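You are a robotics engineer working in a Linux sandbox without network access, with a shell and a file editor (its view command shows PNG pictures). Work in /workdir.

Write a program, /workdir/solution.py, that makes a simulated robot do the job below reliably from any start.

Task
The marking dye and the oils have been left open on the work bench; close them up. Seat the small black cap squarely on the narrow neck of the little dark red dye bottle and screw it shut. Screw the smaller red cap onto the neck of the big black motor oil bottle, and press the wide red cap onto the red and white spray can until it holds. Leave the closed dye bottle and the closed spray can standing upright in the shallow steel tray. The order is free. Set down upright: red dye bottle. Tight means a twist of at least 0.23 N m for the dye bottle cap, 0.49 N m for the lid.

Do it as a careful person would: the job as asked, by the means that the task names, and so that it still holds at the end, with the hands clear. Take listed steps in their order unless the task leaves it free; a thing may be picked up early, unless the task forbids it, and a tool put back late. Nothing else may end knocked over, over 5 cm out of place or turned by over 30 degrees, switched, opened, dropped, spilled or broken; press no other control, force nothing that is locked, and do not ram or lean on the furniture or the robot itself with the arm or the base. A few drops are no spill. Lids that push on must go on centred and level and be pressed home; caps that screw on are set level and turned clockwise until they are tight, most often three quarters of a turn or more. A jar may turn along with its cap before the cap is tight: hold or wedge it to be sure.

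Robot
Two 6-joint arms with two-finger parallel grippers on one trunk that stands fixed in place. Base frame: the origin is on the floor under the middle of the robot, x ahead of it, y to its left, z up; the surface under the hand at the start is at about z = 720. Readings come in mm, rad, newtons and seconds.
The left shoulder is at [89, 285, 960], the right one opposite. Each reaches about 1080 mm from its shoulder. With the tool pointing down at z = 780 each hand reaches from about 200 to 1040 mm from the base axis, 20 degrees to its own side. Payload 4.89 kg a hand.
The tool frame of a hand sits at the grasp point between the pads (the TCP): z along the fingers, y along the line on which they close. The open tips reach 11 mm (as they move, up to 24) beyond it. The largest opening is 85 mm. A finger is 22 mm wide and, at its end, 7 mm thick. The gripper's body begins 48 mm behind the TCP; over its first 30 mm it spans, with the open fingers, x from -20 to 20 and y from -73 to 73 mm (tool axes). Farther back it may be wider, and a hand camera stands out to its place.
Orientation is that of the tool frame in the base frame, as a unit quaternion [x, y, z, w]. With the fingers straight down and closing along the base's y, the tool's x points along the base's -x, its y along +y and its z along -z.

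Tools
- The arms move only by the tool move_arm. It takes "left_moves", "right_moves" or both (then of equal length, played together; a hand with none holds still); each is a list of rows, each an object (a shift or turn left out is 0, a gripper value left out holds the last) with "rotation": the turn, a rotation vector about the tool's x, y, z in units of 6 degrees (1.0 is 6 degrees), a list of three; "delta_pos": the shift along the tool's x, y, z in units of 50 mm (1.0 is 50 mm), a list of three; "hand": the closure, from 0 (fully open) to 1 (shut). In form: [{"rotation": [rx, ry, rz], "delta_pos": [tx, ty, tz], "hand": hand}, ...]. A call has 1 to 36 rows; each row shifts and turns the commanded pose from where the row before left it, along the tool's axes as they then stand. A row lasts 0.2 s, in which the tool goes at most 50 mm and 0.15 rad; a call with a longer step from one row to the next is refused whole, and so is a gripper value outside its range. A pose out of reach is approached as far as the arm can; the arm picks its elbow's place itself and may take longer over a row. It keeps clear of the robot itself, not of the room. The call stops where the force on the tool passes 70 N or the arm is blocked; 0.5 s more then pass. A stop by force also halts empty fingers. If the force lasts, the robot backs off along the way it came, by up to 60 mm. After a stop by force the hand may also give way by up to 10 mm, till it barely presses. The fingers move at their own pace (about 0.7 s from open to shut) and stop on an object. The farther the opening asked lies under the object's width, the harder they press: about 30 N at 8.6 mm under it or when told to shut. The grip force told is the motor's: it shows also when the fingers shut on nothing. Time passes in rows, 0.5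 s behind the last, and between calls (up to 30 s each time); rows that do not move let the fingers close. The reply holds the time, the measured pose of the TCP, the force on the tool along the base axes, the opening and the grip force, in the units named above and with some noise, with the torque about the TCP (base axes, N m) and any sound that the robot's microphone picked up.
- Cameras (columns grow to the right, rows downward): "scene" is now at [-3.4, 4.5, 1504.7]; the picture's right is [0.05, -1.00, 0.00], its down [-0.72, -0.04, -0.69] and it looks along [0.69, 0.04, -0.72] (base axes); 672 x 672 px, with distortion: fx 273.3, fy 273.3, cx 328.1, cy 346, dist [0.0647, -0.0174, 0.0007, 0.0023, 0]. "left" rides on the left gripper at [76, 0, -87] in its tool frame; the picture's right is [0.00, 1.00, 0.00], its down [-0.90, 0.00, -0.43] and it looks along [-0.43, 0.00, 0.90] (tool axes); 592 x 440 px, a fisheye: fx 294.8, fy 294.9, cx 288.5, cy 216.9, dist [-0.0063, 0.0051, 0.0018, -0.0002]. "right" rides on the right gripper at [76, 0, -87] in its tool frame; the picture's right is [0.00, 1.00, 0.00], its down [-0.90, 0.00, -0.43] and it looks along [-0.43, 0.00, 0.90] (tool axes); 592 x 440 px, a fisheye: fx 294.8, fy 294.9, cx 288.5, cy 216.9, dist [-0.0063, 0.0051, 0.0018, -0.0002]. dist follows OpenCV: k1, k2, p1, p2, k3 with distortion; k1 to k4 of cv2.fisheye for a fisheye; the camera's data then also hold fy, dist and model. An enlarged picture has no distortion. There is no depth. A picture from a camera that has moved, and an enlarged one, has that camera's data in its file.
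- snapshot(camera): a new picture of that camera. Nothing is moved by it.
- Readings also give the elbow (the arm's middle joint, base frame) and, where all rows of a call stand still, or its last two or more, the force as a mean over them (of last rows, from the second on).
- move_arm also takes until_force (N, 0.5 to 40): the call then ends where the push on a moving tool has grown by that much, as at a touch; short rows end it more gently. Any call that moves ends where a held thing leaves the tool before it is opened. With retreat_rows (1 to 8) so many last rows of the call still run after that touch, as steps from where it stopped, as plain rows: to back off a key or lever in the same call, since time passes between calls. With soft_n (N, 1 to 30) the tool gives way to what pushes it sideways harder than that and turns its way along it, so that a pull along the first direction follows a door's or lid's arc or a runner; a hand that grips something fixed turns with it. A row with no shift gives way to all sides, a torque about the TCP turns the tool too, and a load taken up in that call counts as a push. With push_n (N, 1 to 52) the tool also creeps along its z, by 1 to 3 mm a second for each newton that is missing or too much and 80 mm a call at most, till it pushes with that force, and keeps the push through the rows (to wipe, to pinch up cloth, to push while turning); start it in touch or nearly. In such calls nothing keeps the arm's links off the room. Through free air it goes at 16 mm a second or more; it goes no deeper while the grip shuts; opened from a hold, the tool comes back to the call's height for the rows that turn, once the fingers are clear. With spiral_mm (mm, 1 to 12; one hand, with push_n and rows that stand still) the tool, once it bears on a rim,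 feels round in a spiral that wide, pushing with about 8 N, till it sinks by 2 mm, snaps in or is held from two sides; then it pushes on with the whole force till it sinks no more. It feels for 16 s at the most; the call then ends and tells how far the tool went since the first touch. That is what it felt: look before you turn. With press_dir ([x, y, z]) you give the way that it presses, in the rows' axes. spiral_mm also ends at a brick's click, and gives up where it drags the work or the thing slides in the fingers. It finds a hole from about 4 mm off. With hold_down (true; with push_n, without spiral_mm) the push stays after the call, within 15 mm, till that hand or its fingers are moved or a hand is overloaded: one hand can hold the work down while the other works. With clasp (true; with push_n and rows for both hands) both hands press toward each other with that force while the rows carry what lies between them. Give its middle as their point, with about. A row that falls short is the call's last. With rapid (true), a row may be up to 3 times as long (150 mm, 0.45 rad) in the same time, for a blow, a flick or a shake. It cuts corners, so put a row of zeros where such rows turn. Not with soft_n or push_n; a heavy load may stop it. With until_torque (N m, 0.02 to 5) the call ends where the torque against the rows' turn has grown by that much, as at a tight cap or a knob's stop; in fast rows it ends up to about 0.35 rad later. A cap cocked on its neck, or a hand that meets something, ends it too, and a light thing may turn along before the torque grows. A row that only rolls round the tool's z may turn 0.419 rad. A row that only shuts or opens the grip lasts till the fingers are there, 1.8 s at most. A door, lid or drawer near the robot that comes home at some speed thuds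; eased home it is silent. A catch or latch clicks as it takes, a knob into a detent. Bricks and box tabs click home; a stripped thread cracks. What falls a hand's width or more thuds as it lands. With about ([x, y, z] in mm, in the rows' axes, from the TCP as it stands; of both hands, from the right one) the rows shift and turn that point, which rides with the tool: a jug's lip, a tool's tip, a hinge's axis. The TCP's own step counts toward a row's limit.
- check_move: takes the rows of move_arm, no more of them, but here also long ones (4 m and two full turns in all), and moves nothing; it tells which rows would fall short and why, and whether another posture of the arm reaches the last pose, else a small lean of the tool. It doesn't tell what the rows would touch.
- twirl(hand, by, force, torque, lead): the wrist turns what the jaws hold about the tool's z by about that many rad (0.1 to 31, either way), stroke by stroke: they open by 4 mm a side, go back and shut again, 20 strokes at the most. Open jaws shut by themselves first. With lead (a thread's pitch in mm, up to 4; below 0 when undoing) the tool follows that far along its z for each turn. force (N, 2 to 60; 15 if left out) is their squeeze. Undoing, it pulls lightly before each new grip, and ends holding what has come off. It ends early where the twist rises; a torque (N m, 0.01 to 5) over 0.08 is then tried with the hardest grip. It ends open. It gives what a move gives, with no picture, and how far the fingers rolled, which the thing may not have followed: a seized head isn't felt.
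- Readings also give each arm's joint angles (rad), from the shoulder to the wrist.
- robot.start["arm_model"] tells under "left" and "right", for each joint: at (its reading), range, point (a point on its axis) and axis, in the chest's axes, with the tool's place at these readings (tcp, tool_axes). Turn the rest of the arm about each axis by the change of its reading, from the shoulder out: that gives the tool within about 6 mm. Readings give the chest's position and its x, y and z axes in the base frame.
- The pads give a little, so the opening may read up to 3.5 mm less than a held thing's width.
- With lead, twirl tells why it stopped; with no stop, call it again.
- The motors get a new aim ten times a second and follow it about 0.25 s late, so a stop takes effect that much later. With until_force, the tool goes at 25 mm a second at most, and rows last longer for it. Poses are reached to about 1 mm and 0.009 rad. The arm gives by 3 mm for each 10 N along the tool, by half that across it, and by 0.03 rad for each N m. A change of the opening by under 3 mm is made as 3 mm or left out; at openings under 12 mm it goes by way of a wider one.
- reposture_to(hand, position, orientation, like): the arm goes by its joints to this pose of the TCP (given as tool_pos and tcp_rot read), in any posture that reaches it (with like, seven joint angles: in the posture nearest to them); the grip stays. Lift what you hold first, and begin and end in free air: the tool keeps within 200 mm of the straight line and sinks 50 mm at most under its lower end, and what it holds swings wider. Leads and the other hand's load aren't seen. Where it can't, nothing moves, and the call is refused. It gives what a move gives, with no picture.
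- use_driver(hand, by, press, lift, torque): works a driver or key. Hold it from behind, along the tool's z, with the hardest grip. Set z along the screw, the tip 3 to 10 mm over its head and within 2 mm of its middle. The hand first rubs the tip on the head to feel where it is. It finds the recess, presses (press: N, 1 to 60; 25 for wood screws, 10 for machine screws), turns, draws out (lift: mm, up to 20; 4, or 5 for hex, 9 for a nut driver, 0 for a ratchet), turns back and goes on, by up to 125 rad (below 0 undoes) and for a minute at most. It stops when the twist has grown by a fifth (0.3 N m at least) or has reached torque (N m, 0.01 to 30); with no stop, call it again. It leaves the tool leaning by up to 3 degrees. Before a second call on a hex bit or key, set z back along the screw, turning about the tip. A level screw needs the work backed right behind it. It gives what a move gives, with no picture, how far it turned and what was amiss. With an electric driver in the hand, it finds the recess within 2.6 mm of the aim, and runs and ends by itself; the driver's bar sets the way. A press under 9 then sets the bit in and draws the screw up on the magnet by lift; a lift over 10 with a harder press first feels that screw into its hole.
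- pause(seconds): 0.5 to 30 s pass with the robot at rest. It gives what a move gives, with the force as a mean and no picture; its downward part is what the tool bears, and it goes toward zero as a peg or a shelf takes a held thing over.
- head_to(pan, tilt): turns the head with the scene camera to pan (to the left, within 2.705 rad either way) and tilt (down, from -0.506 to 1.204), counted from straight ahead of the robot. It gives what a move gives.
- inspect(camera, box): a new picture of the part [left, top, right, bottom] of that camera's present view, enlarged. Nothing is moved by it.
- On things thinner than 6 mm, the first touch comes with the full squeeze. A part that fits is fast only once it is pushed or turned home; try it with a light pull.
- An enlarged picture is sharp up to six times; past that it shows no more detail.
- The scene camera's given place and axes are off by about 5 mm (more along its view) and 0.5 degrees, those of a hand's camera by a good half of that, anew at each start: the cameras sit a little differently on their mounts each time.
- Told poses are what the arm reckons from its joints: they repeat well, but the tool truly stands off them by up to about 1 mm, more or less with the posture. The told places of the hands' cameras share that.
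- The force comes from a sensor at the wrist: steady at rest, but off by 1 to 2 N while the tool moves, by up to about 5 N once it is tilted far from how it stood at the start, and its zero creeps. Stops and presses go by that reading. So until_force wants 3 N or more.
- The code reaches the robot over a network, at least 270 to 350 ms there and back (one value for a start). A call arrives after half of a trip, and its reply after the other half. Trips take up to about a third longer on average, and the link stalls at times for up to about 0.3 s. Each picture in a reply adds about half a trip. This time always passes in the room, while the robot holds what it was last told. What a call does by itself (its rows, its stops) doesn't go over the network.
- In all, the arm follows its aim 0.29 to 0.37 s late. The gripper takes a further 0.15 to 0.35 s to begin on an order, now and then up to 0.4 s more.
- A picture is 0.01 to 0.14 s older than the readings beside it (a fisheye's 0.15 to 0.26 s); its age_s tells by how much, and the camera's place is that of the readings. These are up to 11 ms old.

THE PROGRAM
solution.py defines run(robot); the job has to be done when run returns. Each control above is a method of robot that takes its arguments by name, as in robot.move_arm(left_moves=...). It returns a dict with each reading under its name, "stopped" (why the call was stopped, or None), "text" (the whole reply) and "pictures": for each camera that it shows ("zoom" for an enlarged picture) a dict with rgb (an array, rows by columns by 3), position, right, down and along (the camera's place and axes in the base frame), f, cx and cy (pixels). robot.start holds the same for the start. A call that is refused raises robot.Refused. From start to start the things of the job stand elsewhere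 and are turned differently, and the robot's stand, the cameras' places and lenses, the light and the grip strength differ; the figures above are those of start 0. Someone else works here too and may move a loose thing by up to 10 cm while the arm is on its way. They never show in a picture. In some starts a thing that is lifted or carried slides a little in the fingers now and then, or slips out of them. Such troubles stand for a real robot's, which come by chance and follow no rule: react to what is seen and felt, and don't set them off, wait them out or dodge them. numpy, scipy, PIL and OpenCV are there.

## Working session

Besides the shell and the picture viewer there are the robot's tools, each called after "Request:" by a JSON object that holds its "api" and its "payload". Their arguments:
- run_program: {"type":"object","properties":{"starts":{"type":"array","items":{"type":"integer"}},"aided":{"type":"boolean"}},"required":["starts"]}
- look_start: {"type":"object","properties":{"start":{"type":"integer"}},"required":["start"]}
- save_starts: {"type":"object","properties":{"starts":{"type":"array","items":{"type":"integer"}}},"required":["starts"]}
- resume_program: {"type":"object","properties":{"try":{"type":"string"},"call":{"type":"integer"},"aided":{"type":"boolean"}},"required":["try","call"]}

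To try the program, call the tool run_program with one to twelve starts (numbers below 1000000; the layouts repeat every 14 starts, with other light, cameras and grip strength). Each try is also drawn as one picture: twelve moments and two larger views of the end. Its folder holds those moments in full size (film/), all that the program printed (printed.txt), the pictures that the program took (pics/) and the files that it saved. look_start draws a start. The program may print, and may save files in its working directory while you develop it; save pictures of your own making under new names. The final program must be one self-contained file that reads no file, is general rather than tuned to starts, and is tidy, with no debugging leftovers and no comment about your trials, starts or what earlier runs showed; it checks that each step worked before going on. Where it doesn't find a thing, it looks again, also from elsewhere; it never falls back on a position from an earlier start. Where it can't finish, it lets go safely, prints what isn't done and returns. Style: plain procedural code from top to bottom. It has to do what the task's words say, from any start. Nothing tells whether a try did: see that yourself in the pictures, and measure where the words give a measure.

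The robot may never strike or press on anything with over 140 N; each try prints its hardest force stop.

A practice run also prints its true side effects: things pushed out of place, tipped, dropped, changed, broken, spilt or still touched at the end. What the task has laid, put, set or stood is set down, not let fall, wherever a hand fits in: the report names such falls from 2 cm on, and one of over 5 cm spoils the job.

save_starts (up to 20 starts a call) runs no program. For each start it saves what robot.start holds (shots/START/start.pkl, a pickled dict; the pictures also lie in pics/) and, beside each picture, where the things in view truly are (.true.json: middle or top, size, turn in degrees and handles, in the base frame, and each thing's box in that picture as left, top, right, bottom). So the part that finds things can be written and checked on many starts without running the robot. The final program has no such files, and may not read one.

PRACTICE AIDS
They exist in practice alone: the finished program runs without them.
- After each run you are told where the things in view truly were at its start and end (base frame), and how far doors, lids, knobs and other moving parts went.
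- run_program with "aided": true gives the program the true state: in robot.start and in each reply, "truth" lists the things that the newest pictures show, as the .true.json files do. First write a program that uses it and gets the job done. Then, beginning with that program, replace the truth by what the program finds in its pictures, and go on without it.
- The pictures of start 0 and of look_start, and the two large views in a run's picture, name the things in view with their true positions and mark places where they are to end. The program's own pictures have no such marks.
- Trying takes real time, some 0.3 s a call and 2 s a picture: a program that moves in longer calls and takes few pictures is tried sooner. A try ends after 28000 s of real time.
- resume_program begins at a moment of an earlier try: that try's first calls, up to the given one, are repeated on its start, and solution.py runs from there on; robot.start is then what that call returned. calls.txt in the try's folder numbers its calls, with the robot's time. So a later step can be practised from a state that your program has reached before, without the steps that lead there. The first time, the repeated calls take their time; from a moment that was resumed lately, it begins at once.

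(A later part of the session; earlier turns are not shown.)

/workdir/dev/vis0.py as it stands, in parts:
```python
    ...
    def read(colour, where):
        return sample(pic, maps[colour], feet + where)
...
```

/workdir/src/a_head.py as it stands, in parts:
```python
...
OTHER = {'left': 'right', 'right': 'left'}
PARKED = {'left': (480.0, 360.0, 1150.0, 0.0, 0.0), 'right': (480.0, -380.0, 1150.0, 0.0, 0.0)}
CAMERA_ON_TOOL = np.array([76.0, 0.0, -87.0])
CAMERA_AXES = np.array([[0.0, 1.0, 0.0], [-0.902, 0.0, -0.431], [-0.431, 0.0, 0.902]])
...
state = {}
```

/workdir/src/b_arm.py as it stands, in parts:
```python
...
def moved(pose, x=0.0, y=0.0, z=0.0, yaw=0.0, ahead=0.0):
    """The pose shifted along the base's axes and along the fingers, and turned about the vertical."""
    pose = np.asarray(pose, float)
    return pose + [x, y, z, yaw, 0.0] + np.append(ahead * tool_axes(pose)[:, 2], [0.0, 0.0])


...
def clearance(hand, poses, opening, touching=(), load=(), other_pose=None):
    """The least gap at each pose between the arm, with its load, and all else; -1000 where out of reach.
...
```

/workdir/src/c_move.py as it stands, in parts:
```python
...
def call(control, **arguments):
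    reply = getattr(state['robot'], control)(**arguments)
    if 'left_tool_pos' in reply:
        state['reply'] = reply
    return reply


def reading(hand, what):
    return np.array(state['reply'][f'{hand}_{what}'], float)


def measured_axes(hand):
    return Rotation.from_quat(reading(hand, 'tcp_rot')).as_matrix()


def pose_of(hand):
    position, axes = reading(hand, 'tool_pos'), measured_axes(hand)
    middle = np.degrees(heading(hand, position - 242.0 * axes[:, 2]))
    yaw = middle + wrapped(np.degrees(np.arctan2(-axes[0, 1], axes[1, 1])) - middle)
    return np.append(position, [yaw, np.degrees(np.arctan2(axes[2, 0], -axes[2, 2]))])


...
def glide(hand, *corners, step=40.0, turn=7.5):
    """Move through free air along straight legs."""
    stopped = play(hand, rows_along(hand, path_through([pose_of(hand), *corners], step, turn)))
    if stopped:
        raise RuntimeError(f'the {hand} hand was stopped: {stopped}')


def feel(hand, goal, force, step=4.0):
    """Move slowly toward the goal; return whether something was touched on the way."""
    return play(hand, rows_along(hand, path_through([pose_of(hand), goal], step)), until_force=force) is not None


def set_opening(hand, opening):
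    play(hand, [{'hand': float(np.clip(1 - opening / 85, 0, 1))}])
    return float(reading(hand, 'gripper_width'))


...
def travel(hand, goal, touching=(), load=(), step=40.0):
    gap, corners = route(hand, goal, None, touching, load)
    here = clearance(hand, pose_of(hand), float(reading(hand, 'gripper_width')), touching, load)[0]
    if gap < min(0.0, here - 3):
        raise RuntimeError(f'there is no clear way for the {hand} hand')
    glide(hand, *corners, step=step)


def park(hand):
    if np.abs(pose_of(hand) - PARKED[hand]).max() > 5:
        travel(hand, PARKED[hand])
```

```bash
cd /workdir && cat dev/e7.py dev/vis0.py dev/t1.py; nproc; python3 -c "import cv2, scipy, numpy; print(cv2.__version__, scipy.__version__, numpy.__version__)"
```

```text
import pickle
def look(camera, point, half):
    lens = state['robot'].start['pictures'][camera]
    if camera == 'scene':
        position, axes = state['scene']
    else:
        position = reading(camera, 'tool_pos') + measured_axes(camera) @ CAMERA_ON_TOOL
        axes = CAMERA_AXES @ measured_axes(camera).T
    ray = axes @ (np.asarray(point, float) - position)
    off = np.hypot(ray[0], ray[1]) + 1e-9
    spread = np.arctan2(off, ray[2]) if lens['model'] == 'fisheye' else off / ray[2]
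    half = min(half * lens['f'], min(lens['rgb'].shape[:2]) / 2)
    u, v = np.clip([lens['cx'], lens['cy']] + lens['f'] * spread * ray[:2] / off, half, np.array(lens['rgb'].shape[1::-1]) - half)
    r = call('inspect', camera=camera, box=[int(u - half), int(v - half), int(u + half), int(v + half)])
    pic = dict(r['pictures']['zoom']); pic['truth'] = r.get('truth')
    for t in r.get('truth', []):
        k = {28: 'dye cap', 40: 'oil cap', 56: 'dye', 117: 'oil', 220: 'tray'}.get(round(t.get('size', [0])[0])) if t['name'] in ('lid','dye bottle cap','marking dye bottle','motor oil bottle','steel parts tray') else None
        if t['name'] == 'penetrating oil can': k = 'can'
        if t['name'] == 'lid' and t['size'][0] > 60: k = 'can cap'
        if k: state['places'][k] = np.array([*t['centre'][:2], t['yaw']])
    pic['places'] = dict(state['places'])
    if camera != 'scene': pic['tool'] = (reading(camera, 'tool_pos'), measured_axes(camera))
    return pic
def run(robot):
    state.update(robot=robot, reply=robot.start, places={})
    out = {}
    park('right'); park('left')
    call('head_to', pan=0.0, tilt=0.95)
    p = call('snapshot', camera='scene')['pictures']['scene']
    state['scene'] = (p['position'], np.array([p['right'], p['down'], p['along']]))
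    out['zone'] = look('scene', (430, -20, 760), 0.58)
    out['tray'] = look('scene', (850, 180, 720), 0.25)
    look('scene', (280, 0, 720), 0.3)
    for hand, c in (('left', (500, 120)), ('right', (420, -300))):
        out[hand] = []
        for dx, z, yaw in ((0, 1020, -85), (0, 1020, 85), (-50, 1020, 0), (90, 1020, 0)):
            travel(hand, (c[0] + dx, c[1], z, yaw, 0))
            out[hand].append(look(hand, (c[0], c[1], 720), 0.5))
        if hand == 'left':
            t = state['places']['tray']
            travel(hand, (min(t[0]-60,830), t[1], 1000, 0, -15)); out['tray_hand'] = look(hand, (t[0], t[1], 730), 0.45)
            park(hand)
    for n, top in (('can', 162), ('oil', 223), ('dye', 139)):
        t = state['places'][n]
        travel('right', (t[0], t[1], 1030, 20, 0)); out[n+'_wide'] = look('right', (t[0], t[1], 740), 0.6)
        g = np.array([t[0], t[1], 720+top+75, 20, 0])
        if clearance('right', g, 85)[0] < 5: g[3] = -60
        if clearance('right', g, 85)[0] < 5: continue
        travel('right', g); out[n+'_obl'] = look('right', (t[0], t[1], 720+top-10), 0.27)
        g[:2] += 60*np.array([np.cos(np.radians(g[3])), np.sin(np.radians(g[3]))])
        if clearance('right', g, 85)[0] < 5: continue
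        travel('right', g); out[n+'_nad'] = look('right', (t[0], t[1], 720+top-10), 0.27)
    print(list(state['places']))
    pickle.dump(out, open('p.pkl', 'wb'))
import cv2
import numpy as np
from scipy import ndimage

BENCH = 720.0
UP = np.array([0.0, 0.0, 1.0])
# level sections (height, half length, half width, corner radius)
def rounds(*rings):
    return [(z, r, r, r) for z, r in rings]
SHAPES = {
    'dye cap': rounds((0, 14), (13, 14), (14, 13)),
    'oil cap': rounds((0, 20), (20.5, 20), (22, 18.5)),
    'can cap': rounds((0, 33), (43, 33), (46, 30)),
    'dye': rounds((0, 26), (3, 28), (99, 28), (112, 23), (125, 12)),
    'can': rounds((0, 33), (125, 33), (138, 26), (146, 16)),
    'oil': [(0, 55, 26, 12), (5, 58.5, 29, 14), (160, 58.5, 29, 14), (180, 48, 26, 16), (200, 17, 17, 17)],
    'tray': [(0, 108, 68, 6), (22, 110, 70, 6)],
}
def unit(v):
    return v / np.maximum(np.linalg.norm(v, axis=-1, keepdims=True), 1e-9)

def project(pic, points):
    d = points - pic['position']
    depth = np.maximum(d @ pic['along'], 1.0)
    return pic['cx'] + pic['f'] * (d @ pic['right']) / depth, pic['cy'] + pic['f'] * (d @ pic['down']) / depth

def sample(pic, image, points):
    u, v = project(pic, points)
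    flat = [c.reshape(-1, c.shape[-1]).astype(np.float32) for c in (u, v)]
    return cv2.remap(image, *flat, cv2.INTER_LINEAR, borderValue=np.nan).reshape(u.shape)

def ramp(x, low, high):
    return np.clip((x - low) / (high - low), 0, 1).astype(np.float32)

def colour_maps(rgb):
    image = cv2.GaussianBlur(rgb.astype(np.float32), (0, 0), 1.0)
    pixels = image[::6, ::6].reshape(-1, 3)
    order = np.argsort(pixels.min(axis=1))
    bench = np.median(pixels[order[int(0.7 * len(order)):int(0.95 * len(order))]], axis=0)
    r, g, b = np.moveaxis(image / bench, 2, 0)
    light = (r + g + b) / 3
    tint = (r - g) / (r + g + 0.1)
    red = ramp(r - g, 0.22, 0.4) * ramp(b / (g + 0.02), 0.7, 0.85).clip(ramp(tint, 0.3, 0.4), 1)
    maroon = ramp(tint, 0.04, 0.12) * ramp(r, 0.8, 0.6) * (1 - red)
    return {'light': light.astype(np.float32), 'red': red, 'maroon': maroon,
            'black': ramp(light, 0.62, 0.3) * ramp(tint, 0.14, 0.06),
            'steel': np.maximum(ramp((b - r) / (b + r + 0.1), 0.0, 0.045), ramp(light, 0.6, 0.4))}

def section(z, a, b, r, yaw=0.0, count=32):
    t = (np.arange(count) + 0.5) * 2 * np.pi / count
    x = np.sign(np.cos(t)) * (a - r) + r * np.cos(t)
    y = np.sign(np.sin(t)) * (b - r) + r * np.sin(t)
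    c, s = np.cos(np.radians(yaw)), np.sin(np.radians(yaw))
    return np.stack([c * x - s * y, s * x + c * y, np.full(count, BENCH + z)], axis=1)

def outline(pic, shape, place, count=48):
    foot = np.array([place[0], place[1], 0.0])
    corners = np.vstack([section(*s, place[2]) for s in shape])
    rays = corners + foot - pic['position']
    view = unit(rays.mean(axis=0))
    across = unit(np.cross(view, pic['down']))
    axes = np.stack([across, np.cross(view, across)])
    flat = (rays @ axes.T) / (rays @ view)[:, None]
    loop = cv2.convexHull((1000 * flat).astype(np.float32), returnPoints=False)[:, 0]
    loop = np.append(loop, loop[0])
    steps = np.diff(flat[loop], axis=0)
    run = np.append(0, np.cumsum(np.linalg.norm(steps, axis=1)))
    at = (np.arange(count) + 0.5) * run[-1] / count
    points = np.stack([np.interp(at, run, corners[loop, k]) for k in range(3)], axis=1)
    along = unit(steps[np.searchsorted(run, at) - 1])
    return points, np.stack([along[:, 1], -along[:, 0]], axis=1) @ axes

COLOURS = {'dye cap': 'black', 'oil cap': 'red', 'can cap': 'red', 'dye': 'maroon', 'oil': 'black', 'tray': 'steel'}

def likeness(pic, name, place, shifts, gap):
    maps = pic['maps']
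    points, out = outline(pic, SHAPES[name], place)
    feet = np.c_[shifts + place[:2], np.zeros(len(shifts))][:, None]
    def read(colour, where):
        return sample(pic, maps[colour], feet + where)
    def mean(values):
        return np.nan_to_num(values).mean(axis=1)
    inner, outer = points - gap * out, points + gap * out
    core = (points[::3] + points.mean(axis=0)) / 2
    if name == 'can':
        facing = unit((pic['position'] - feet[0, 0]) * [1, 1, 0])
        band = section(5, 32, 32, 32)
        band = band[band @ facing > 12]
        edge = ramp(np.abs(read('light', inner) - read('light', outer)), 0.03, 0.25)
        dome = section(135, 24, 24, 24, count=12)
        below = band + 12 * facing - 5 * UP
        return (mean(read('red', band) - read('red', below)) + mean(edge) + mean(read('steel', dome))) / 3 - mean(read('red', dome))
    colour = COLOURS[name]
    score = mean(read(colour, inner) - read(colour, outer))
    if name == 'oil':
        return score
    return 0.7 * score + 0.3 * mean(read(colour, core)) * np.sign(score)

def grid(reach, step):
    line = np.arange(-reach, reach + step / 2, step)
    return np.stack(np.meshgrid(line, line), axis=-1).reshape(-1, 2)

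def best_shift(pic, name, place, reach, step, turns):
    shifts = grid(reach, step)
    found = []
    for turn in turns:
        scores = likeness(pic, name, place + [0, 0, turn], shifts, max(step, 2.0))
        k = np.argmax(scores)
        found.append((scores[k], place + np.append(shifts[k], turn)))
    return max(found, key=lambda f: f[0])

def search(pic, name, zone, top=1):
    step = 4 if 'cap' in name else 6
    oblong = name in ('oil', 'tray')
    turns = range(0, 180, 12) if oblong else [0]
    seeds = [best_shift(pic, name, np.array([x, y, 0.0]), 48, step, turns)
             for x in np.arange(zone[0] + 48, zone[1] + 48, 96) for y in np.arange(zone[2] + 48, zone[3] + 48, 96)]
    seeds.sort(key=lambda s: -s[0])
    found = []
    for _, place in seeds[:6]:
        for reach, step, turn in ((9, 3, 4), (3, 1, 1.5)):
            score, place = best_shift(pic, name, place, reach, step, turn * np.arange(-2, 3) if oblong else [0])
        found.append((score, place))
    found.sort(key=lambda s: -s[0])
    return found
import pickle, json, sys, time
exec(open('dev/base.py').read()); rawproject=project
exec(open('dev/vis0.py').read())
def fake(pic,P,half,n=672):
    u,v=rawproject(pic,np.array(P,float))[0]
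    f=pic['f']*n/(2*half)
    d=np.array(P)-pic['position']; a,b=d@pic['right']/(d@pic['along']),d@pic['down']/(d@pic['along'])
    z={k:pic[k] for k in ('position','right','down','along')}; z.update(f=f,cx=n/2-f*a,cy=n/2-f*b)
    U,V=np.meshgrid(np.arange(n),np.arange(n))
    Q=z['position']+500*(z['along']+((U-z['cx'])/f)[...,None]*z['right']+((V-z['cy'])/f)[...,None]*z['down'])
    uv=rawproject(pic,Q.reshape(-1,3)).reshape(n,n,2).astype(np.float32)
    z['rgb']=cv2.remap(pic['rgb'],uv[...,0],uv[...,1],cv2.INTER_CUBIC); z['maps']=colour_maps(z['rgb']); return z
N={'dye':'marking dye bottle','oil':'motor oil bottle','can':'penetrating oil can','tray':'steel parts tray'}
for s in range(int(sys.argv[1]),int(sys.argv[2])):
    d=pickle.load(open(f'shots/{s}/start.pkl','rb')); pic=d['pictures']['scene']
    th={t['name']:t for t in json.load(open(f'shots/{s}/pics/000_scene.true.json'))['things']}
    z=fake(pic,[430,-20,760],pic['f']*0.58); zt=fake(pic,[850,180,720],pic['f']*0.25)
    o='%2d'%s; t0=time.time()
    for n in SHAPES:
        F=search(zt,n,(620,1050,0,380)) if n=='tray' else search(z,n,(150,680,-480,400))
        sc,p=F[0]; sec=max([f[0] for f in F if np.linalg.norm(f[1][:2]-p[:2])>30]+[0])
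        if n in N:
            t=th[N[n]]; e=p[:2]-t['centre'][:2]
            o+=' |%s %.2f/%.2f e%4.0f%4.0f'%(n,sc,sec,*e)+(' %3.0f'%((p[2]-t['yaw']+90)%180-90) if n in('oil','tray') else '')
        else: o+=' |%.2f/%.2f %3.0f %4.0f'%(sc,sec,*p[:2])
    print(o,'%.1fs'%(time.time()-t0))
2
4.12.0 1.16.1 2.3.5
```

```bash
cd /workdir && cat dev/mont.py && cat > dev/sh.py <<'E'
import pickle, sys, numpy as np, cv2
def load(s): return pickle.load(open(f'runs/013_start{s}/p.pkl','rb'))
def tile(imgs, cols, size, out):
    ims=[cv2.resize(i,(size,size),interpolation=cv2.INTER_AREA) for i in imgs]
    while len(ims)%cols: ims.append(np.zeros_like(ims[0]))
    m=np.vstack([np.hstack(ims[i:i+cols]) for i in range(0,len(ims),cols)])
    cv2.imwrite(out,m[...,::-1])
E
python3 -c "
exec(open('dev/sh.py').read())
tile([load(s)['zone']['rgb'] for s in (1,3,4,8,9,10)],3,600,'dev/a.png')
print({s:list(load(s)) for s in (1,3,4,8,9,10,12)})
"
```

```text
import sys, cv2, numpy as np
# usage: mont.py out cols size gamma files...
out,cols,size,g=sys.argv[1],int(sys.argv[2]),int(sys.argv[3]),float(sys.argv[4])
ims=[]
for f in sys.argv[5:]:
    im=cv2.imread(f); h,w=im.shape[:2]; s=size/max(h,w)
    im=cv2.resize(im,(int(w*s),int(h*s)),interpolation=cv2.INTER_AREA)
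    im=(255*(im/255.)**g).astype(np.uint8)
    c=np.zeros((size,size,3),np.uint8); c[:im.shape[0],:im.shape[1]]=im
    cv2.putText(c,'/'.join(f.split('/')[-3:]).replace('pics/','').replace('.png','')[-28:],(4,14),0,0.45,(0,255,255),1); ims.append(c)
while len(ims)%cols: ims.append(np.zeros_like(ims[0]))
cv2.imwrite(out,np.vstack([np.hstack(ims[i:i+cols]) for i in range(0,len(ims),cols)]))
{1: ['zone', 'tray', 'left', 'tray_hand', 'right', 'can_wide', 'can_obl', 'can_nad', 'oil_wide', 'oil_obl', 'oil_nad', 'dye_wide', 'dye_obl', 'dye_nad'], 3: ['zone', 'tray', 'left', 'tray_hand', 'right', 'can_wide', 'can_obl', 'can_nad', 'oil_wide', 'oil_obl', 'oil_nad', 'dye_wide', 'dye_obl', 'dye_nad'], 4: ['zone', 'tray', 'left', 'tray_hand', 'right', 'can_wide', 'can_obl', 'can_nad', 'oil_wide', 'oil_obl', 'oil_nad', 'dye_wide', 'dye_obl'], 8: ['zone', 'tray', 'left', 'tray_hand', 'right', 'can_wide', 'can_obl', 'can_nad', 'oil_wide', 'oil_obl', 'oil_nad', 'dye_wide', 'dye_obl', 'dye_nad'], 9: ['zone', 'tray', 'left', 'tray_hand', 'right', 'can_wide', 'can_obl', 'can_nad', 'oil_wide', 'oil_obl', 'oil_nad', 'dye_wide', 'dye_obl', 'dye_nad'], 10: ['zone', 'tray', 'left', 'tray_hand', 'right', 'can_wide', 'can_obl', 'can_nad', 'oil_wide', 'oil_obl', 'oil_nad', 'dye_wide', 'dye_obl', 'dye_nad'], 12: ['zone', 'tray', 'left', 'tray_hand', 'right', 'can_wide', 'can_obl', 'can_nad', 'oil_wide', 'oil_obl', 'oil_nad', 'dye_wide', 'dye_obl', 'dye_nad']}
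```

View /workdir/dev/a.png

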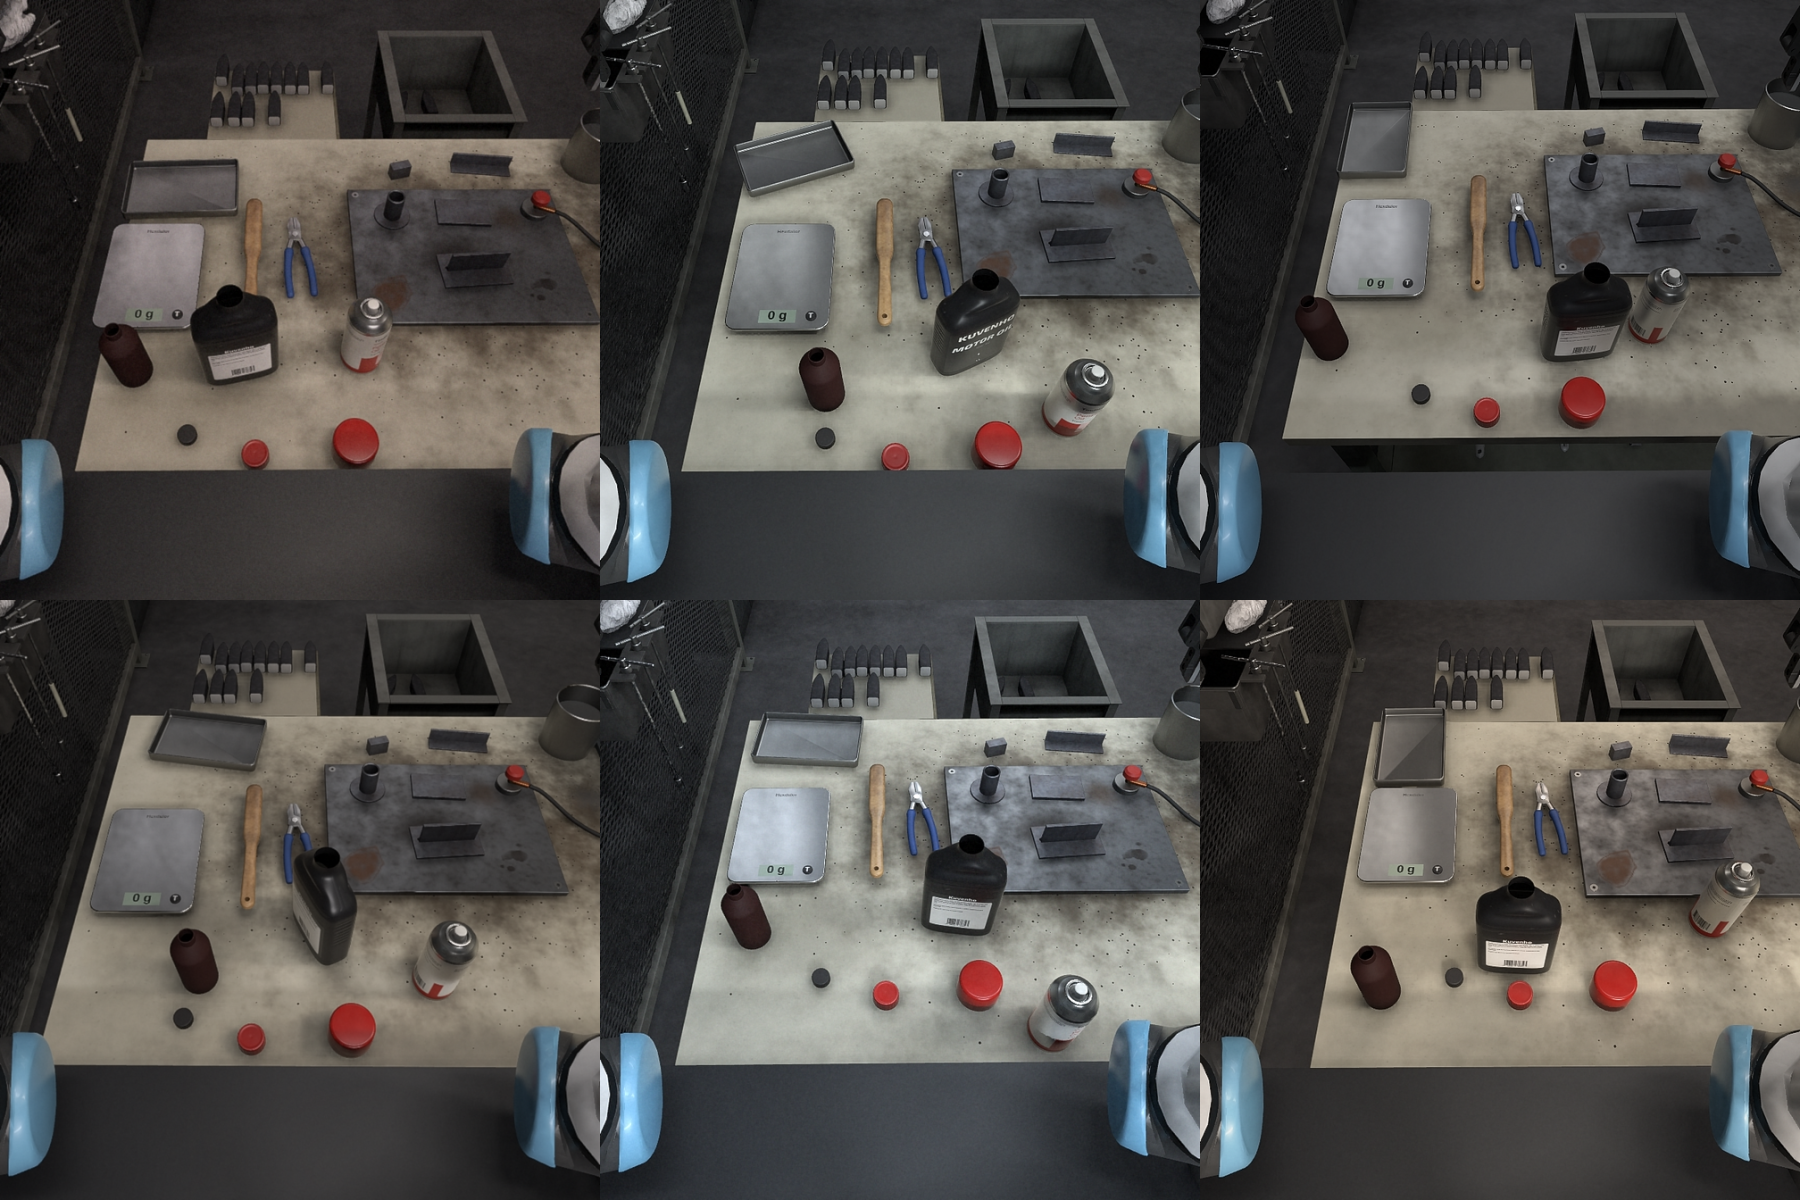

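```bash
cd /workdir && python3 -c "
exec(open('dev/sh.py').read())
L=[]
for s in (1,9,10):
    d=load(s); L+=[d[k]['rgb'] for k in ('can_obl','can_nad','oil_obl','oil_nad','dye_obl','dye_nad')]
tile(L,6,320,'dev/a.png')
L=[]
for s in (3,10):
    d=load(s); L+=[d['left'][0]['rgb'],d['left'][2]['rgb'],d['right'][1]['rgb'],d['tray_hand']['rgb'],d['oil_wide']['rgb']]
tile(L,5,380,'dev/b.png')
"
```

```text
(no output)
```

View /workdir/dev/a.png

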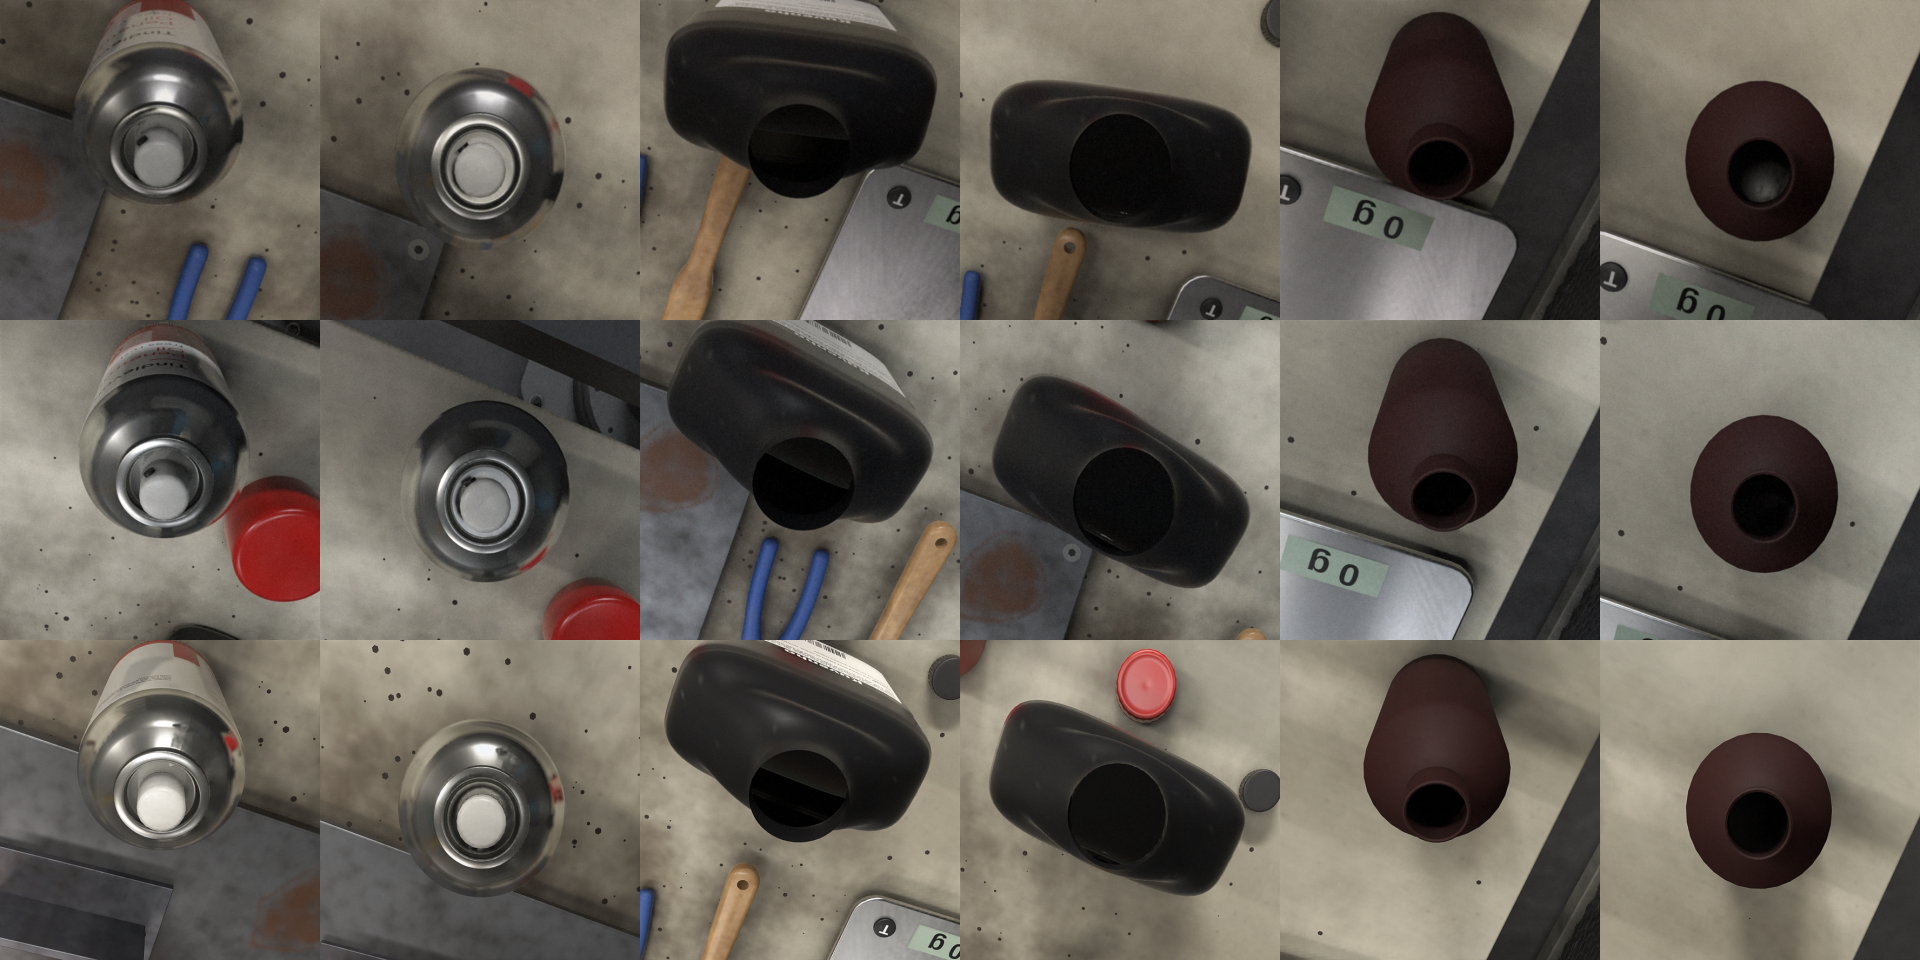

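View /workdir/dev/b.png

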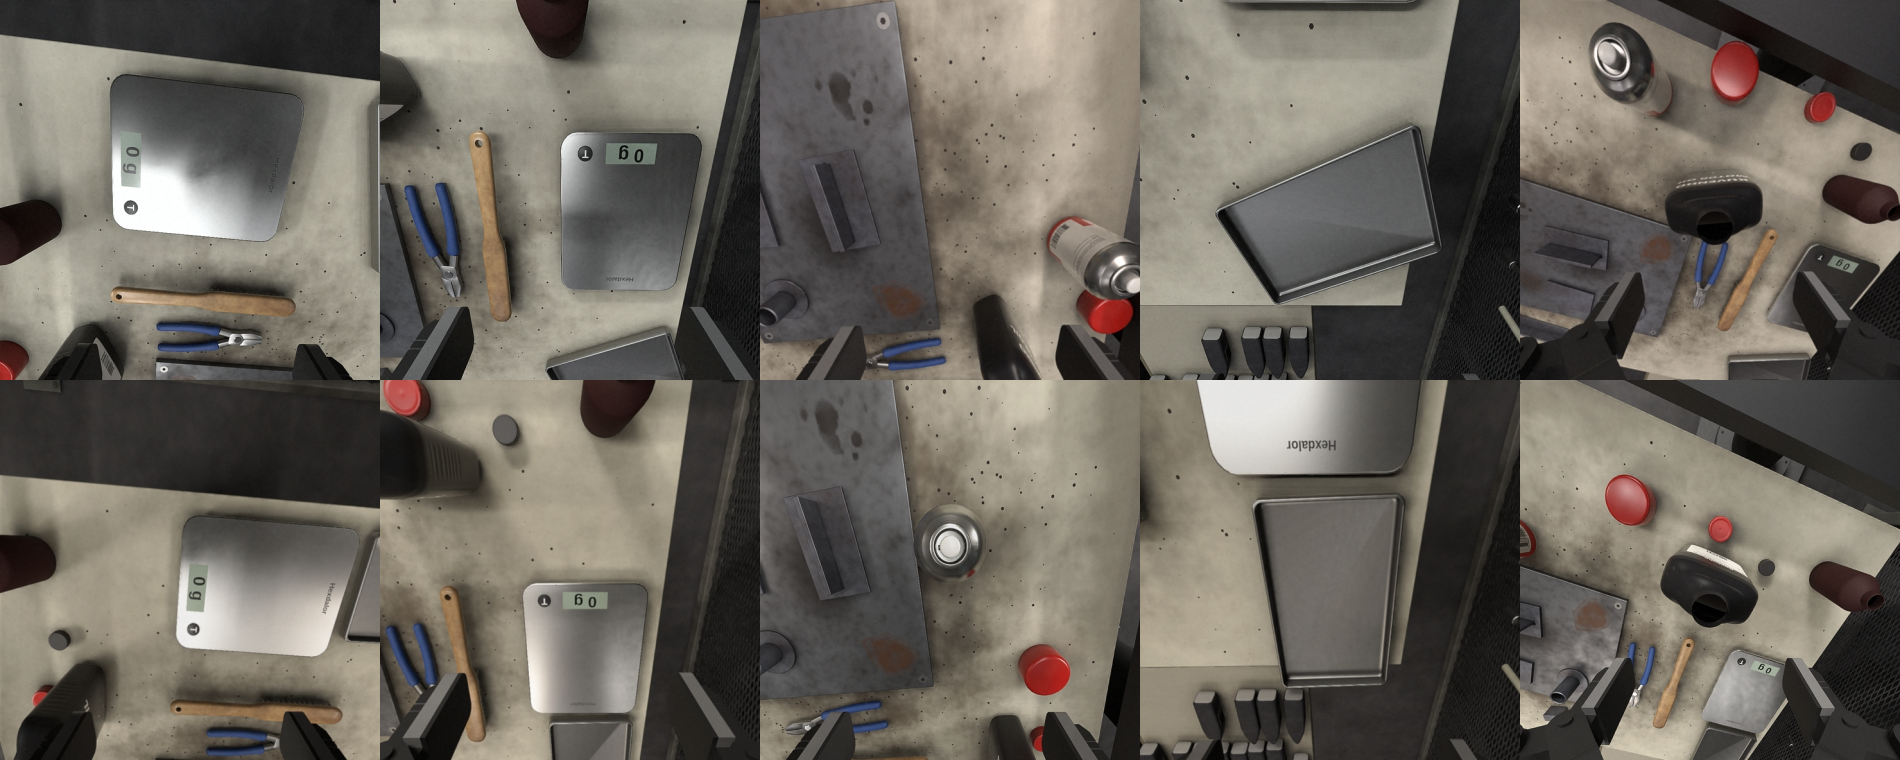

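```bash
cd /workdir && python3 -c "
exec(open('dev/sh.py').read())
d=load(10)
for t in d['zone']['truth']:
    if any(k in t['name'] for k in ('lid','cap','oil','dye','tray')): print(t)
print({k:v for k,v in d['zone'].items() if k not in ('rgb','truth','places')})
"; cat dev/base.py | head -70; ls runs/013_start10 runs/013_start10/pics | head -30
```

```text
{'name': 'marking dye bottle', 'centre': [293.0, 159.0, 789.0], 'size': [56.0, 56.0, 139.0], 'yaw': -167.0, 'tilt': 0, 'foot_top_z': [720.0, 859.0]}
{'name': 'steel parts tray', 'centre': [830.0, 156.0, 731.0], 'size': [220.0, 140.0, 22.0], 'yaw': -179.0, 'tilt': 0, 'foot_top_z': [720.0, 742.0]}
{'name': 'motor oil bottle', 'centre': [349.0, -44.0, 831.0], 'size': [117.0, 58.0, 223.0], 'yaw': 87.0, 'tilt': 0, 'foot_top_z': [720.0, 943.0]}
{'name': 'penetrating oil can', 'centre': [415.0, -371.0, 801.0], 'size': [66.0, 66.0, 162.0], 'yaw': 88.0, 'tilt': 0, 'foot_top_z': [720.0, 881.0]}
{'name': 'grease tin lid', 'centre': [815.0, 562.0, 926.0], 'size': [71.0, 70.0, 13.0], 'yaw': -90.0, 'tilt': 0, 'foot_top_z': [919.0, 932.0]}
{'position': array([ -11.3,   -0. , 1493.5]), 'right': array([-8.e-04, -1.e+00,  0.e+00]), 'down': array([-8.135e-01,  7.000e-04, -5.816e-01]), 'along': array([ 5.816e-01, -5.000e-04, -8.135e-01]), 'f': 590.2, 'cx': 325.2, 'cy': 292.6, 'age_s': 0.016}
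import numpy as np, pickle, cv2
from scipy.spatial.transform import Rotation as Rot
np.set_printoptions(precision=2, suppress=True, linewidth=200)
S = {}
def call(name, **kw):
    r = getattr(S['robot'], name)(**kw)
    if 'left_tool_pos' in r: S['r'] = r
    if 'truth' in r: S['truth'] = r['truth']
    return r
def pose(h):
    r = S['r']
    return np.array(r[h+'_tool_pos'], float), Rot.from_quat(r[h+'_tcp_rot']).as_matrix()
def rz(a): return Rot.from_euler('z', a).as_matrix()
def ry(a): return Rot.from_euler('y', a).as_matrix()
DOWN = np.diag([-1., 1., -1.])
def ori(yaw, tilt=0.):
    return rz(np.radians(yaw)) @ DOWN @ ry(np.radians(tilt))
def rows_between(p0, R0, p1, R1, step=45., turn=0.14):
    w = Rot.from_matrix(R0.T @ R1).as_rotvec()
    n = int(max(1, np.ceil(np.linalg.norm(p1-p0)/step), np.ceil(np.linalg.norm(w)/turn)))
    rows = []
    for i in range(n):
        R = R0 @ Rot.from_rotvec(w*i/n).as_matrix()
        rows.append({'rotation': list(np.degrees(w/n)/6), 'delta_pos': list(R.T @ (p1-p0)/n/50)})
    return rows
def go(h, p=None, R=None, step=45., turn=0.14, hand=None, **kw):
    p0, R0 = pose(h)
    p = p0 if p is None else np.array(p, float)
    R = R0 if R is None else R
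    rows = rows_between(p0, R0, p, R, step, turn)
    if hand is not None: rows[0]['hand'] = hand
    for i in range(0, len(rows), 36):
        r = call('move_arm', **{h+'_moves': rows[i:i+36]}, **kw)
        if r['stopped']: break
    return r
def grip(h, width):
    return call('move_arm', **{h+'_moves': [{'hand': float(np.clip(1-width/85., 0, 1))}]})
STD = {'stopped','text','time_s','chest position','chest axes','head pan, tilt','truth','pictures'}
def show(tag, h, r=None):
    r = r or S['r']
    ex = {k: v for k, v in r.items() if k not in STD and not k.startswith(('left_', 'right_')) and 'joints allow' not in k and k!='arm_model'}
    print(tag, 't', r['time_s'], r[h+'_tool_pos'], 'F', r[h+'_ft_force'], 'T', r[h+'_torque'], 'w', r[h+'_gripper_width'], 'g', r[h+'_grip_force'], 'stop:', (r['stopped'] or '')[:110], {k:v for k,v in ex.items() if not k.startswith('stopped')})
def project(pic, P):
    d = np.atleast_2d(P) - pic['position']
    x, y, z = d @ pic['right'], d @ pic['down'], d @ pic['along']
    m = pic.get('model')
    if m == 'fisheye':
        r = np.hypot(x, y); t = np.arctan2(r, z); k = pic['dist']
        s = t*(1+k[0]*t**2+k[1]*t**4+k[2]*t**6+k[3]*t**8)/np.maximum(r, 1e-9)
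        a, b = x*s, y*s
    else:
        a, b = x/z, y/z
        if m == 'radial':
            k1, k2, p1, p2, k3 = pic['dist']; r2 = a*a+b*b
            s = 1+k1*r2+k2*r2**2+k3*r2**3
            a, b = a*s+2*p1*a*b+p2*(r2+2*a*a), b*s+p1*(r2+2*b*b)+2*p2*a*b
    return np.stack([pic['cx']+pic['f']*a, pic['cy']+pic.get('fy', pic['f'])*b], -1)
def snap(cam):
    return call('snapshot', camera=cam)['pictures'][cam]
def campic(cam):
    pic = dict(S['robot'].start['pictures'][cam]) if 'start' not in S else dict(S['start']['pictures'][cam])
    if cam != 'scene':
        p, R = pose(cam)
        pic['position'] = p + R @ [76, 0, -87.]
        pic['right'] = R @ [0, 1, 0.]; pic['down'] = R @ [-0.902, 0, -0.431]; pic['along'] = R @ [-0.431, 0, 0.902]
    return pic
def zoom(cam, P, half):
    pic = campic(cam) if cam != 'scene' or 'scenepic' not in S else S['scenepic']
    u, v = project(pic, np.array(P, float))[0]
    H, W = pic['rgb'].shape[:2]
runs/013_start10:
calls.txt
film
film.png
p.pkl
pics
printed.txt
solution.py

runs/013_start10/pics:
000_left.json
000_left.png
000_right.json
000_right.png
000_scene.json
000_scene.png
005_scene.json
005_scene.png
006_zoom.json
006_zoom.png
007_zoom.json
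007_zoom.png
008_zoom.json
008_zoom.png
011_zoom.json
011_zoom.png
014_zoom.json
014_zoom.png
016_zoom.json
016_zoom.png
```

```bash
cd /workdir && sed -i "s/'left': (480.0, 360.0, 1150.0, 0.0, 0.0)/'left': (420.0, 440.0, 1230.0, 0.0, 0.0)/" src/a_head.py && cat > dev/aid.py <<'E'
import pickle
np.set_printoptions(precision=2, suppress=True, linewidth=200)
def key_of(t):
    if t['name'] == 'lid': return 'can cap' if max(t['size']) > 60 else 'oil cap'
    return {'dye bottle cap':'dye cap','marking dye bottle':'dye','motor oil bottle':'oil','steel parts tray':'tray','penetrating oil can':'can'}.get(t['name'])
def learn(r, held=()):
    for t in r.get('truth') or []:
        k = key_of(t)
        if k and 'centre' in t:
            state.setdefault('true', {})[k] = t
            if k not in held and t['foot_top_z'][0] < 730: state['places'][k] = np.array([*t['centre'][:2], t['yaw']], float)
def look(camera, point, half):
    lens = state['robot'].start['pictures'][camera] if 'lens' not in state else state['lens'][camera]
    if camera == 'scene':
        position, axes = state['scene']
    else:
        position = reading(camera, 'tool_pos') + measured_axes(camera) @ CAMERA_ON_TOOL
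        axes = CAMERA_AXES @ measured_axes(camera).T
    ray = axes @ (np.asarray(point, float) - position)
    off = np.hypot(ray[0], ray[1]) + 1e-9
    spread = np.arctan2(off, ray[2]) if lens['model'] == 'fisheye' else off / ray[2]
    half = min(half * lens['f'], min(lens['rgb'].shape[:2]) / 2)
    u, v = np.clip([lens['cx'], lens['cy']] + lens['f'] * spread * ray[:2] / off, half, np.array(lens['rgb'].shape[1::-1]) - half)
    r = call('inspect', camera=camera, box=[int(u - half), int(v - half), int(u + half), int(v + half)])
    pic = dict(r['pictures']['zoom']); learn(r)
    pic['true'] = dict(state.get('true', {}))
    if camera != 'scene': pic['tool'] = (reading(camera, 'tool_pos'), measured_axes(camera))
    return pic
STD = {'stopped','text','time_s','chest position','chest axes','head pan, tilt','truth','pictures'}
def show(tag, h, r=None):
    r = r or state['reply']
    ex = {k: v for k, v in r.items() if k not in STD and not k.startswith(('left_', 'right_')) and 'joints allow' not in k and k!='arm_model'}
    print(tag, 't', r['time_s'], pose_of(h), 'F', r[h+'_ft_force'], 'T', r[h+'_torque'], 'w', r[h+'_gripper_width'], 'g', r[h+'_grip_force'], 'stop:', (r['stopped'] or '')[:60], {k:v for k,v in ex.items() if not k.startswith('stopped')})
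def tr(*names):
    for n in names:
        t = state['true'].get(n); print('   true', n, t and (t['centre'], t['yaw'], t['tilt'], t['foot_top_z']))
def begin(robot):
    state.update(robot=robot, reply=robot.start, places={})
    learn(robot.start)
    park('right'); park('left')
    call('head_to', pan=0.0, tilt=0.95)
    r = call('snapshot', camera='scene'); p = r['pictures']['scene']; learn(r)
    state['scene'] = (p['position'], np.array([p['right'], p['down'], p['along']]))
    look('scene', (300, 0, 720), 0.35)
E
cat > dev/e8.py <<'E'
def run(robot):
    begin(robot); h='right'; out={}
    print({k:v for k,v in state['places'].items()})
    for n, top, w, ch, zg in (('dye',139,28,14,744.3),('oil',223,40,22,746),('can',162,66,46,750)):
        c = n+' cap'; op = min(85,w+22)
        set_opening(h, op)
        p = state['places'][c]
        C = np.array([[p[0],p[1],zg,y,0] for y in range(-120,180,15)],float)
        g = C[np.argmax(np.minimum(clearance(h,C,op,(c,)),25)-0.02*np.abs(C[:,3]-20))]
        travel(h, moved(g,z=70)); out[c+'_over']=look(h,(p[0],p[1],720+ch),0.27); tr(c)
        g[:2]=state['places'][c][:2]
        glide(h, moved(g,z=20)); feel(h,g,6)
        set_opening(h,0); show('grip '+c,h); out[c+'_grip']=look(h,(p[0],p[1],720+ch),0.35)
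        del state['places'][c]
        glide(h, moved(g,z=40)); 
        v = state['places'][n]; dz = zg-720
        s = np.array([v[0],v[1],720+top+dz+30,g[3],0])
        travel(h, s, load=[(0,0,dz-ch/2,w/2+3)])
        out[c+'_hover']=look(h,(v[0],v[1],720+top),0.35); tr(c,n)
        for off in (5,3.5,2.5,1.5,0):
            v = state['places'][n]
            s[:2] = v[:2]+[off*0.7,off*0.7]
            glide(h, moved(s,z=-22)); call('pause',seconds=0.5); show('  above',h)
            feel(h, moved(s,z=-85),4); show('  off %.1f'%off,h)
            call('pause',seconds=0.5); show('  rest',h)
            out[c+'_%.1f'%off]=look(h,(v[0],v[1],720+top),0.35); tr(c,n)
            if off: glide(h, s); look(h,(v[0],v[1],720+top),0.35); tr(c,n)
        if n=='can':
            for f in (8,15,25,35):
                r=call('move_arm', right_moves=[{}]*8, push_n=f); show('  push %d'%f,h)
            look(h,(v[0],v[1],720+top),0.35); tr(c,n)
        else:
            for i in range(3):
                r=call('move_arm', right_moves=[{'rotation':[0,0,1]}]*5, push_n=6); show('  turn',h)
            look(h,(v[0],v[1],720+top),0.35); tr(c,n)
        set_opening(h,op); glide(h,moved(pose_of(h),z=70)); out[c+'_done']=look(h,(v[0],v[1],720+top),0.35); tr(c,n)
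    pickle.dump(out, open('p.pkl', 'wb'))
E
cat src/a_head.py src/b_arm.py src/c_move.py dev/aid.py dev/e8.py > solution.py
```

```text
(no output)
```

Request:
{"api": "run_program", "payload": {"starts": [5], "aided": true}}

```text
start 5: the program ran to its end; ended at 235 s after 156 calls; force stops 0; side effects: none; picture: runs/014_start5/film.png
truly, at the start (base frame, mm): marking dye bottle middle [352.0, 244.0, 789.0], turned 35.0 degrees; steel parts tray middle [847.0, 251.0, 731.0], turned -81.0 degrees; motor oil bottle middle [428.0, 49.0, 831.0], turned 75.0 degrees; penetrating oil can middle [422.0, -363.0, 801.0], turned -84.0 degrees; bench scale tare button middle [522.0, 185.0, 739.0], slid to -0.0 (shut 0.0, open 2.0); bench scale middle [608.0, 240.0, 729.0], turned -90.0 degrees; steel tee bracket middle [565.0, -280.0, 757.0], turned -86.0 degrees; steel pipe foot middle [690.0, -150.0, 759.0], turned -90.0 degrees; dye bottle cap middle [328.0, 150.0, 727.0], turned -90.0 degrees; wire brush middle [633.0, 65.0, 740.0], turned 0.0 degrees; pliers middle [650.0, -23.0, 728.0], turned 5.0 degrees
truly, at the end (base frame, mm): marking dye bottle middle [353.0, 245.0, 789.0], turned 15.0 degrees; steel parts tray middle [847.0, 251.0, 731.0], turned -81.0 degrees; motor oil bottle middle [428.0, 50.0, 831.0], turned 70.0 degrees; penetrating oil can middle [427.0, -359.0, 801.0], turned -82.0 degrees; lid middle [427.0, -359.0, 873.0], turned -87.0 degrees; steel tee bracket middle [565.0, -280.0, 757.0], turned -86.0 degrees; earth magnet middle [698.0, -426.0, 755.0], turned -115.0 degrees; steel base plate middle [695.0, -285.0, 736.0], turned -93.0 degrees; steel pipe foot middle [690.0, -150.0, 759.0], turned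 -90.0 degrees; torch trigger middle [494.0, -706.0, 735.0], slid to -0.0 (shut 0.0, open 5.0); lid middle [428.0, 50.0, 938.0], turned -178.0 degrees; drive wheel middle [700.0, -665.0, 850.0], turned to 0.0 degrees (shut 0.0, open 360.0); welding torch middle [485.0, -686.0, 735.0], turned -90.0 degrees; dye bottle cap middle [353.0, 245.0, 858.0], turned 180.0 degrees; pliers middle [650.0, -23.0, 728.0], turned 5.0 degrees
truly, parts that move: bench scale tare button slides from 0 (shut) to 2 (open) mm: -0 at the start, -0 to -0 on the way, -0 at the end; torch trigger slides from 0 (shut) to 5 (open) mm: -0 at the start, -0 to -0 on the way, -0 at the end; drive wheel turns from 0 (shut) to 360 (open) degrees: 0 at the start, 0 to 0 on the way, 0 at the end
 w 65.2 g 41.4 stop: stopped in row 13 (right hand): the force on the tool change {}
  rest t 198.1 [ 425.8  -359.9   880.7    15.29   -0.02] F [-1.1, -0.3, 0.7] T [-0.07, -0.02, 0.01] w 65.2 g 41.5 stop:  {}
   true can cap ([425.0, -360.0, 874.0], -89.0, 0, [851.0, 897.0])
   true can ([425.0, -360.0, 801.0], -83.0, 0, [720.0, 882.0])
   true can cap ([426.0, -359.0, 935.0], -89.0, 0, [912.0, 958.0])
   true can ([425.0, -360.0, 801.0], -83.0, 0, [720.0, 881.0])
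  above t 203.6 [ 426.1  -358.3   919.6    14.82   -0.24] F [-0.5, 0.4, -0.2] T [-0.05, -0.05, 0.01] w 65.2 g 41.8 stop:  {}
  off 1.5 t 207.1 [ 426.5  -358.6   881.     15.17    0.05] F [-0.2, 0.4, 1.7] T [-0.02, -0.05, -0.01] w 65.2 g 42.2 stop: stopped in row 13 (right hand): the force on the tool change {}
  rest t 208.4 [ 426.5  -358.6   881.1    15.29    0.05] F [-0.5, 0.6, 0.9] T [-0.07, -0.05, 0.01] w 65.2 g 41.4 stop:  {}
   true can cap ([426.0, -359.0, 874.0], -89.0, 0, [851.0, 897.0])
   true can ([426.0, -359.0, 801.0], -83.0, 0, [720.0, 881.0])
   true can cap ([426.0, -359.0, 935.0], -89.0, 0, [912.0, 958.0])
   true can ([426.0, -359.0, 801.0], -83.0, 0, [720.0, 881.0])
  above t 213.9 [ 426.2  -358.6   920.1    14.82   -0.18] F [-0.1, 0.4, -0.2] T [-0.07, 0.01, 0.01] w 65.2 g 41.7 stop:  {}
  off 0.0 t 217.3 [ 426.3  -358.7   880.8    15.29   -0.24] F [0.5, -0.1, 1.2] T [0.01, 0.12, 0.01] w 65.2 g 42.0 stop: stopped in row 13 (right hand): the force on the tool change {}
  rest t 218.6 [ 426.3  -358.7   880.9    15.29   -0.24] F [0.2, -0.7, 1.1] T [0.06, 0.09, 0.01] w 65.2 g 41.8 stop:  {}
   true can cap ([426.0, -359.0, 874.0], -89.0, 0, [851.0, 897.0])
   true can ([426.0, -359.0, 801.0], -83.0, 0, [720.0, 881.0])
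  push 8 t 221.6 [ 426.6  -358.8   880.7    15.29   -0.24] F [-0.5, -0.6, 5.9] T [0.04, 0.14, 0.01] w 65.2 g 41.7 stop:  {}
  push 15 t 224.1 [ 426.9  -359.1   879.7    15.29   -0.36] F [-4.1, 0.7, 16.8] T [0.08, 0.22, 0.02] w 65.2 g 41.3 stop:  {'heard': 'snap'}
  push 25 t 226.7 [ 427.1  -359.    879.5    15.17   -0.47] F [-5.3, 0.4, 24.8] T [0.05, 0.05, 0.0] w 65.2 g 41.8 stop:  {}
  push 35 t 229.2 [ 428.   -359.2   875.6    15.06   -0.47] F [-4.0, -1.1, 32.9] T [-0.02, -0.02, -0.05] w 64.7 g 42.0 stop:  {}
   true can cap ([427.0, -359.0, 873.0], -87.0, 0, [850.0, 896.0])
   true can ([427.0, -359.0, 801.0], -83.0, 0, [720.0, 882.0])
   true can cap ([427.0, -359.0, 873.0], -87.0, 0, [850.0, 896.0])
   true can ([427.0, -359.0, 801.0], -82.0, 0, [720.0, 881.0])
```

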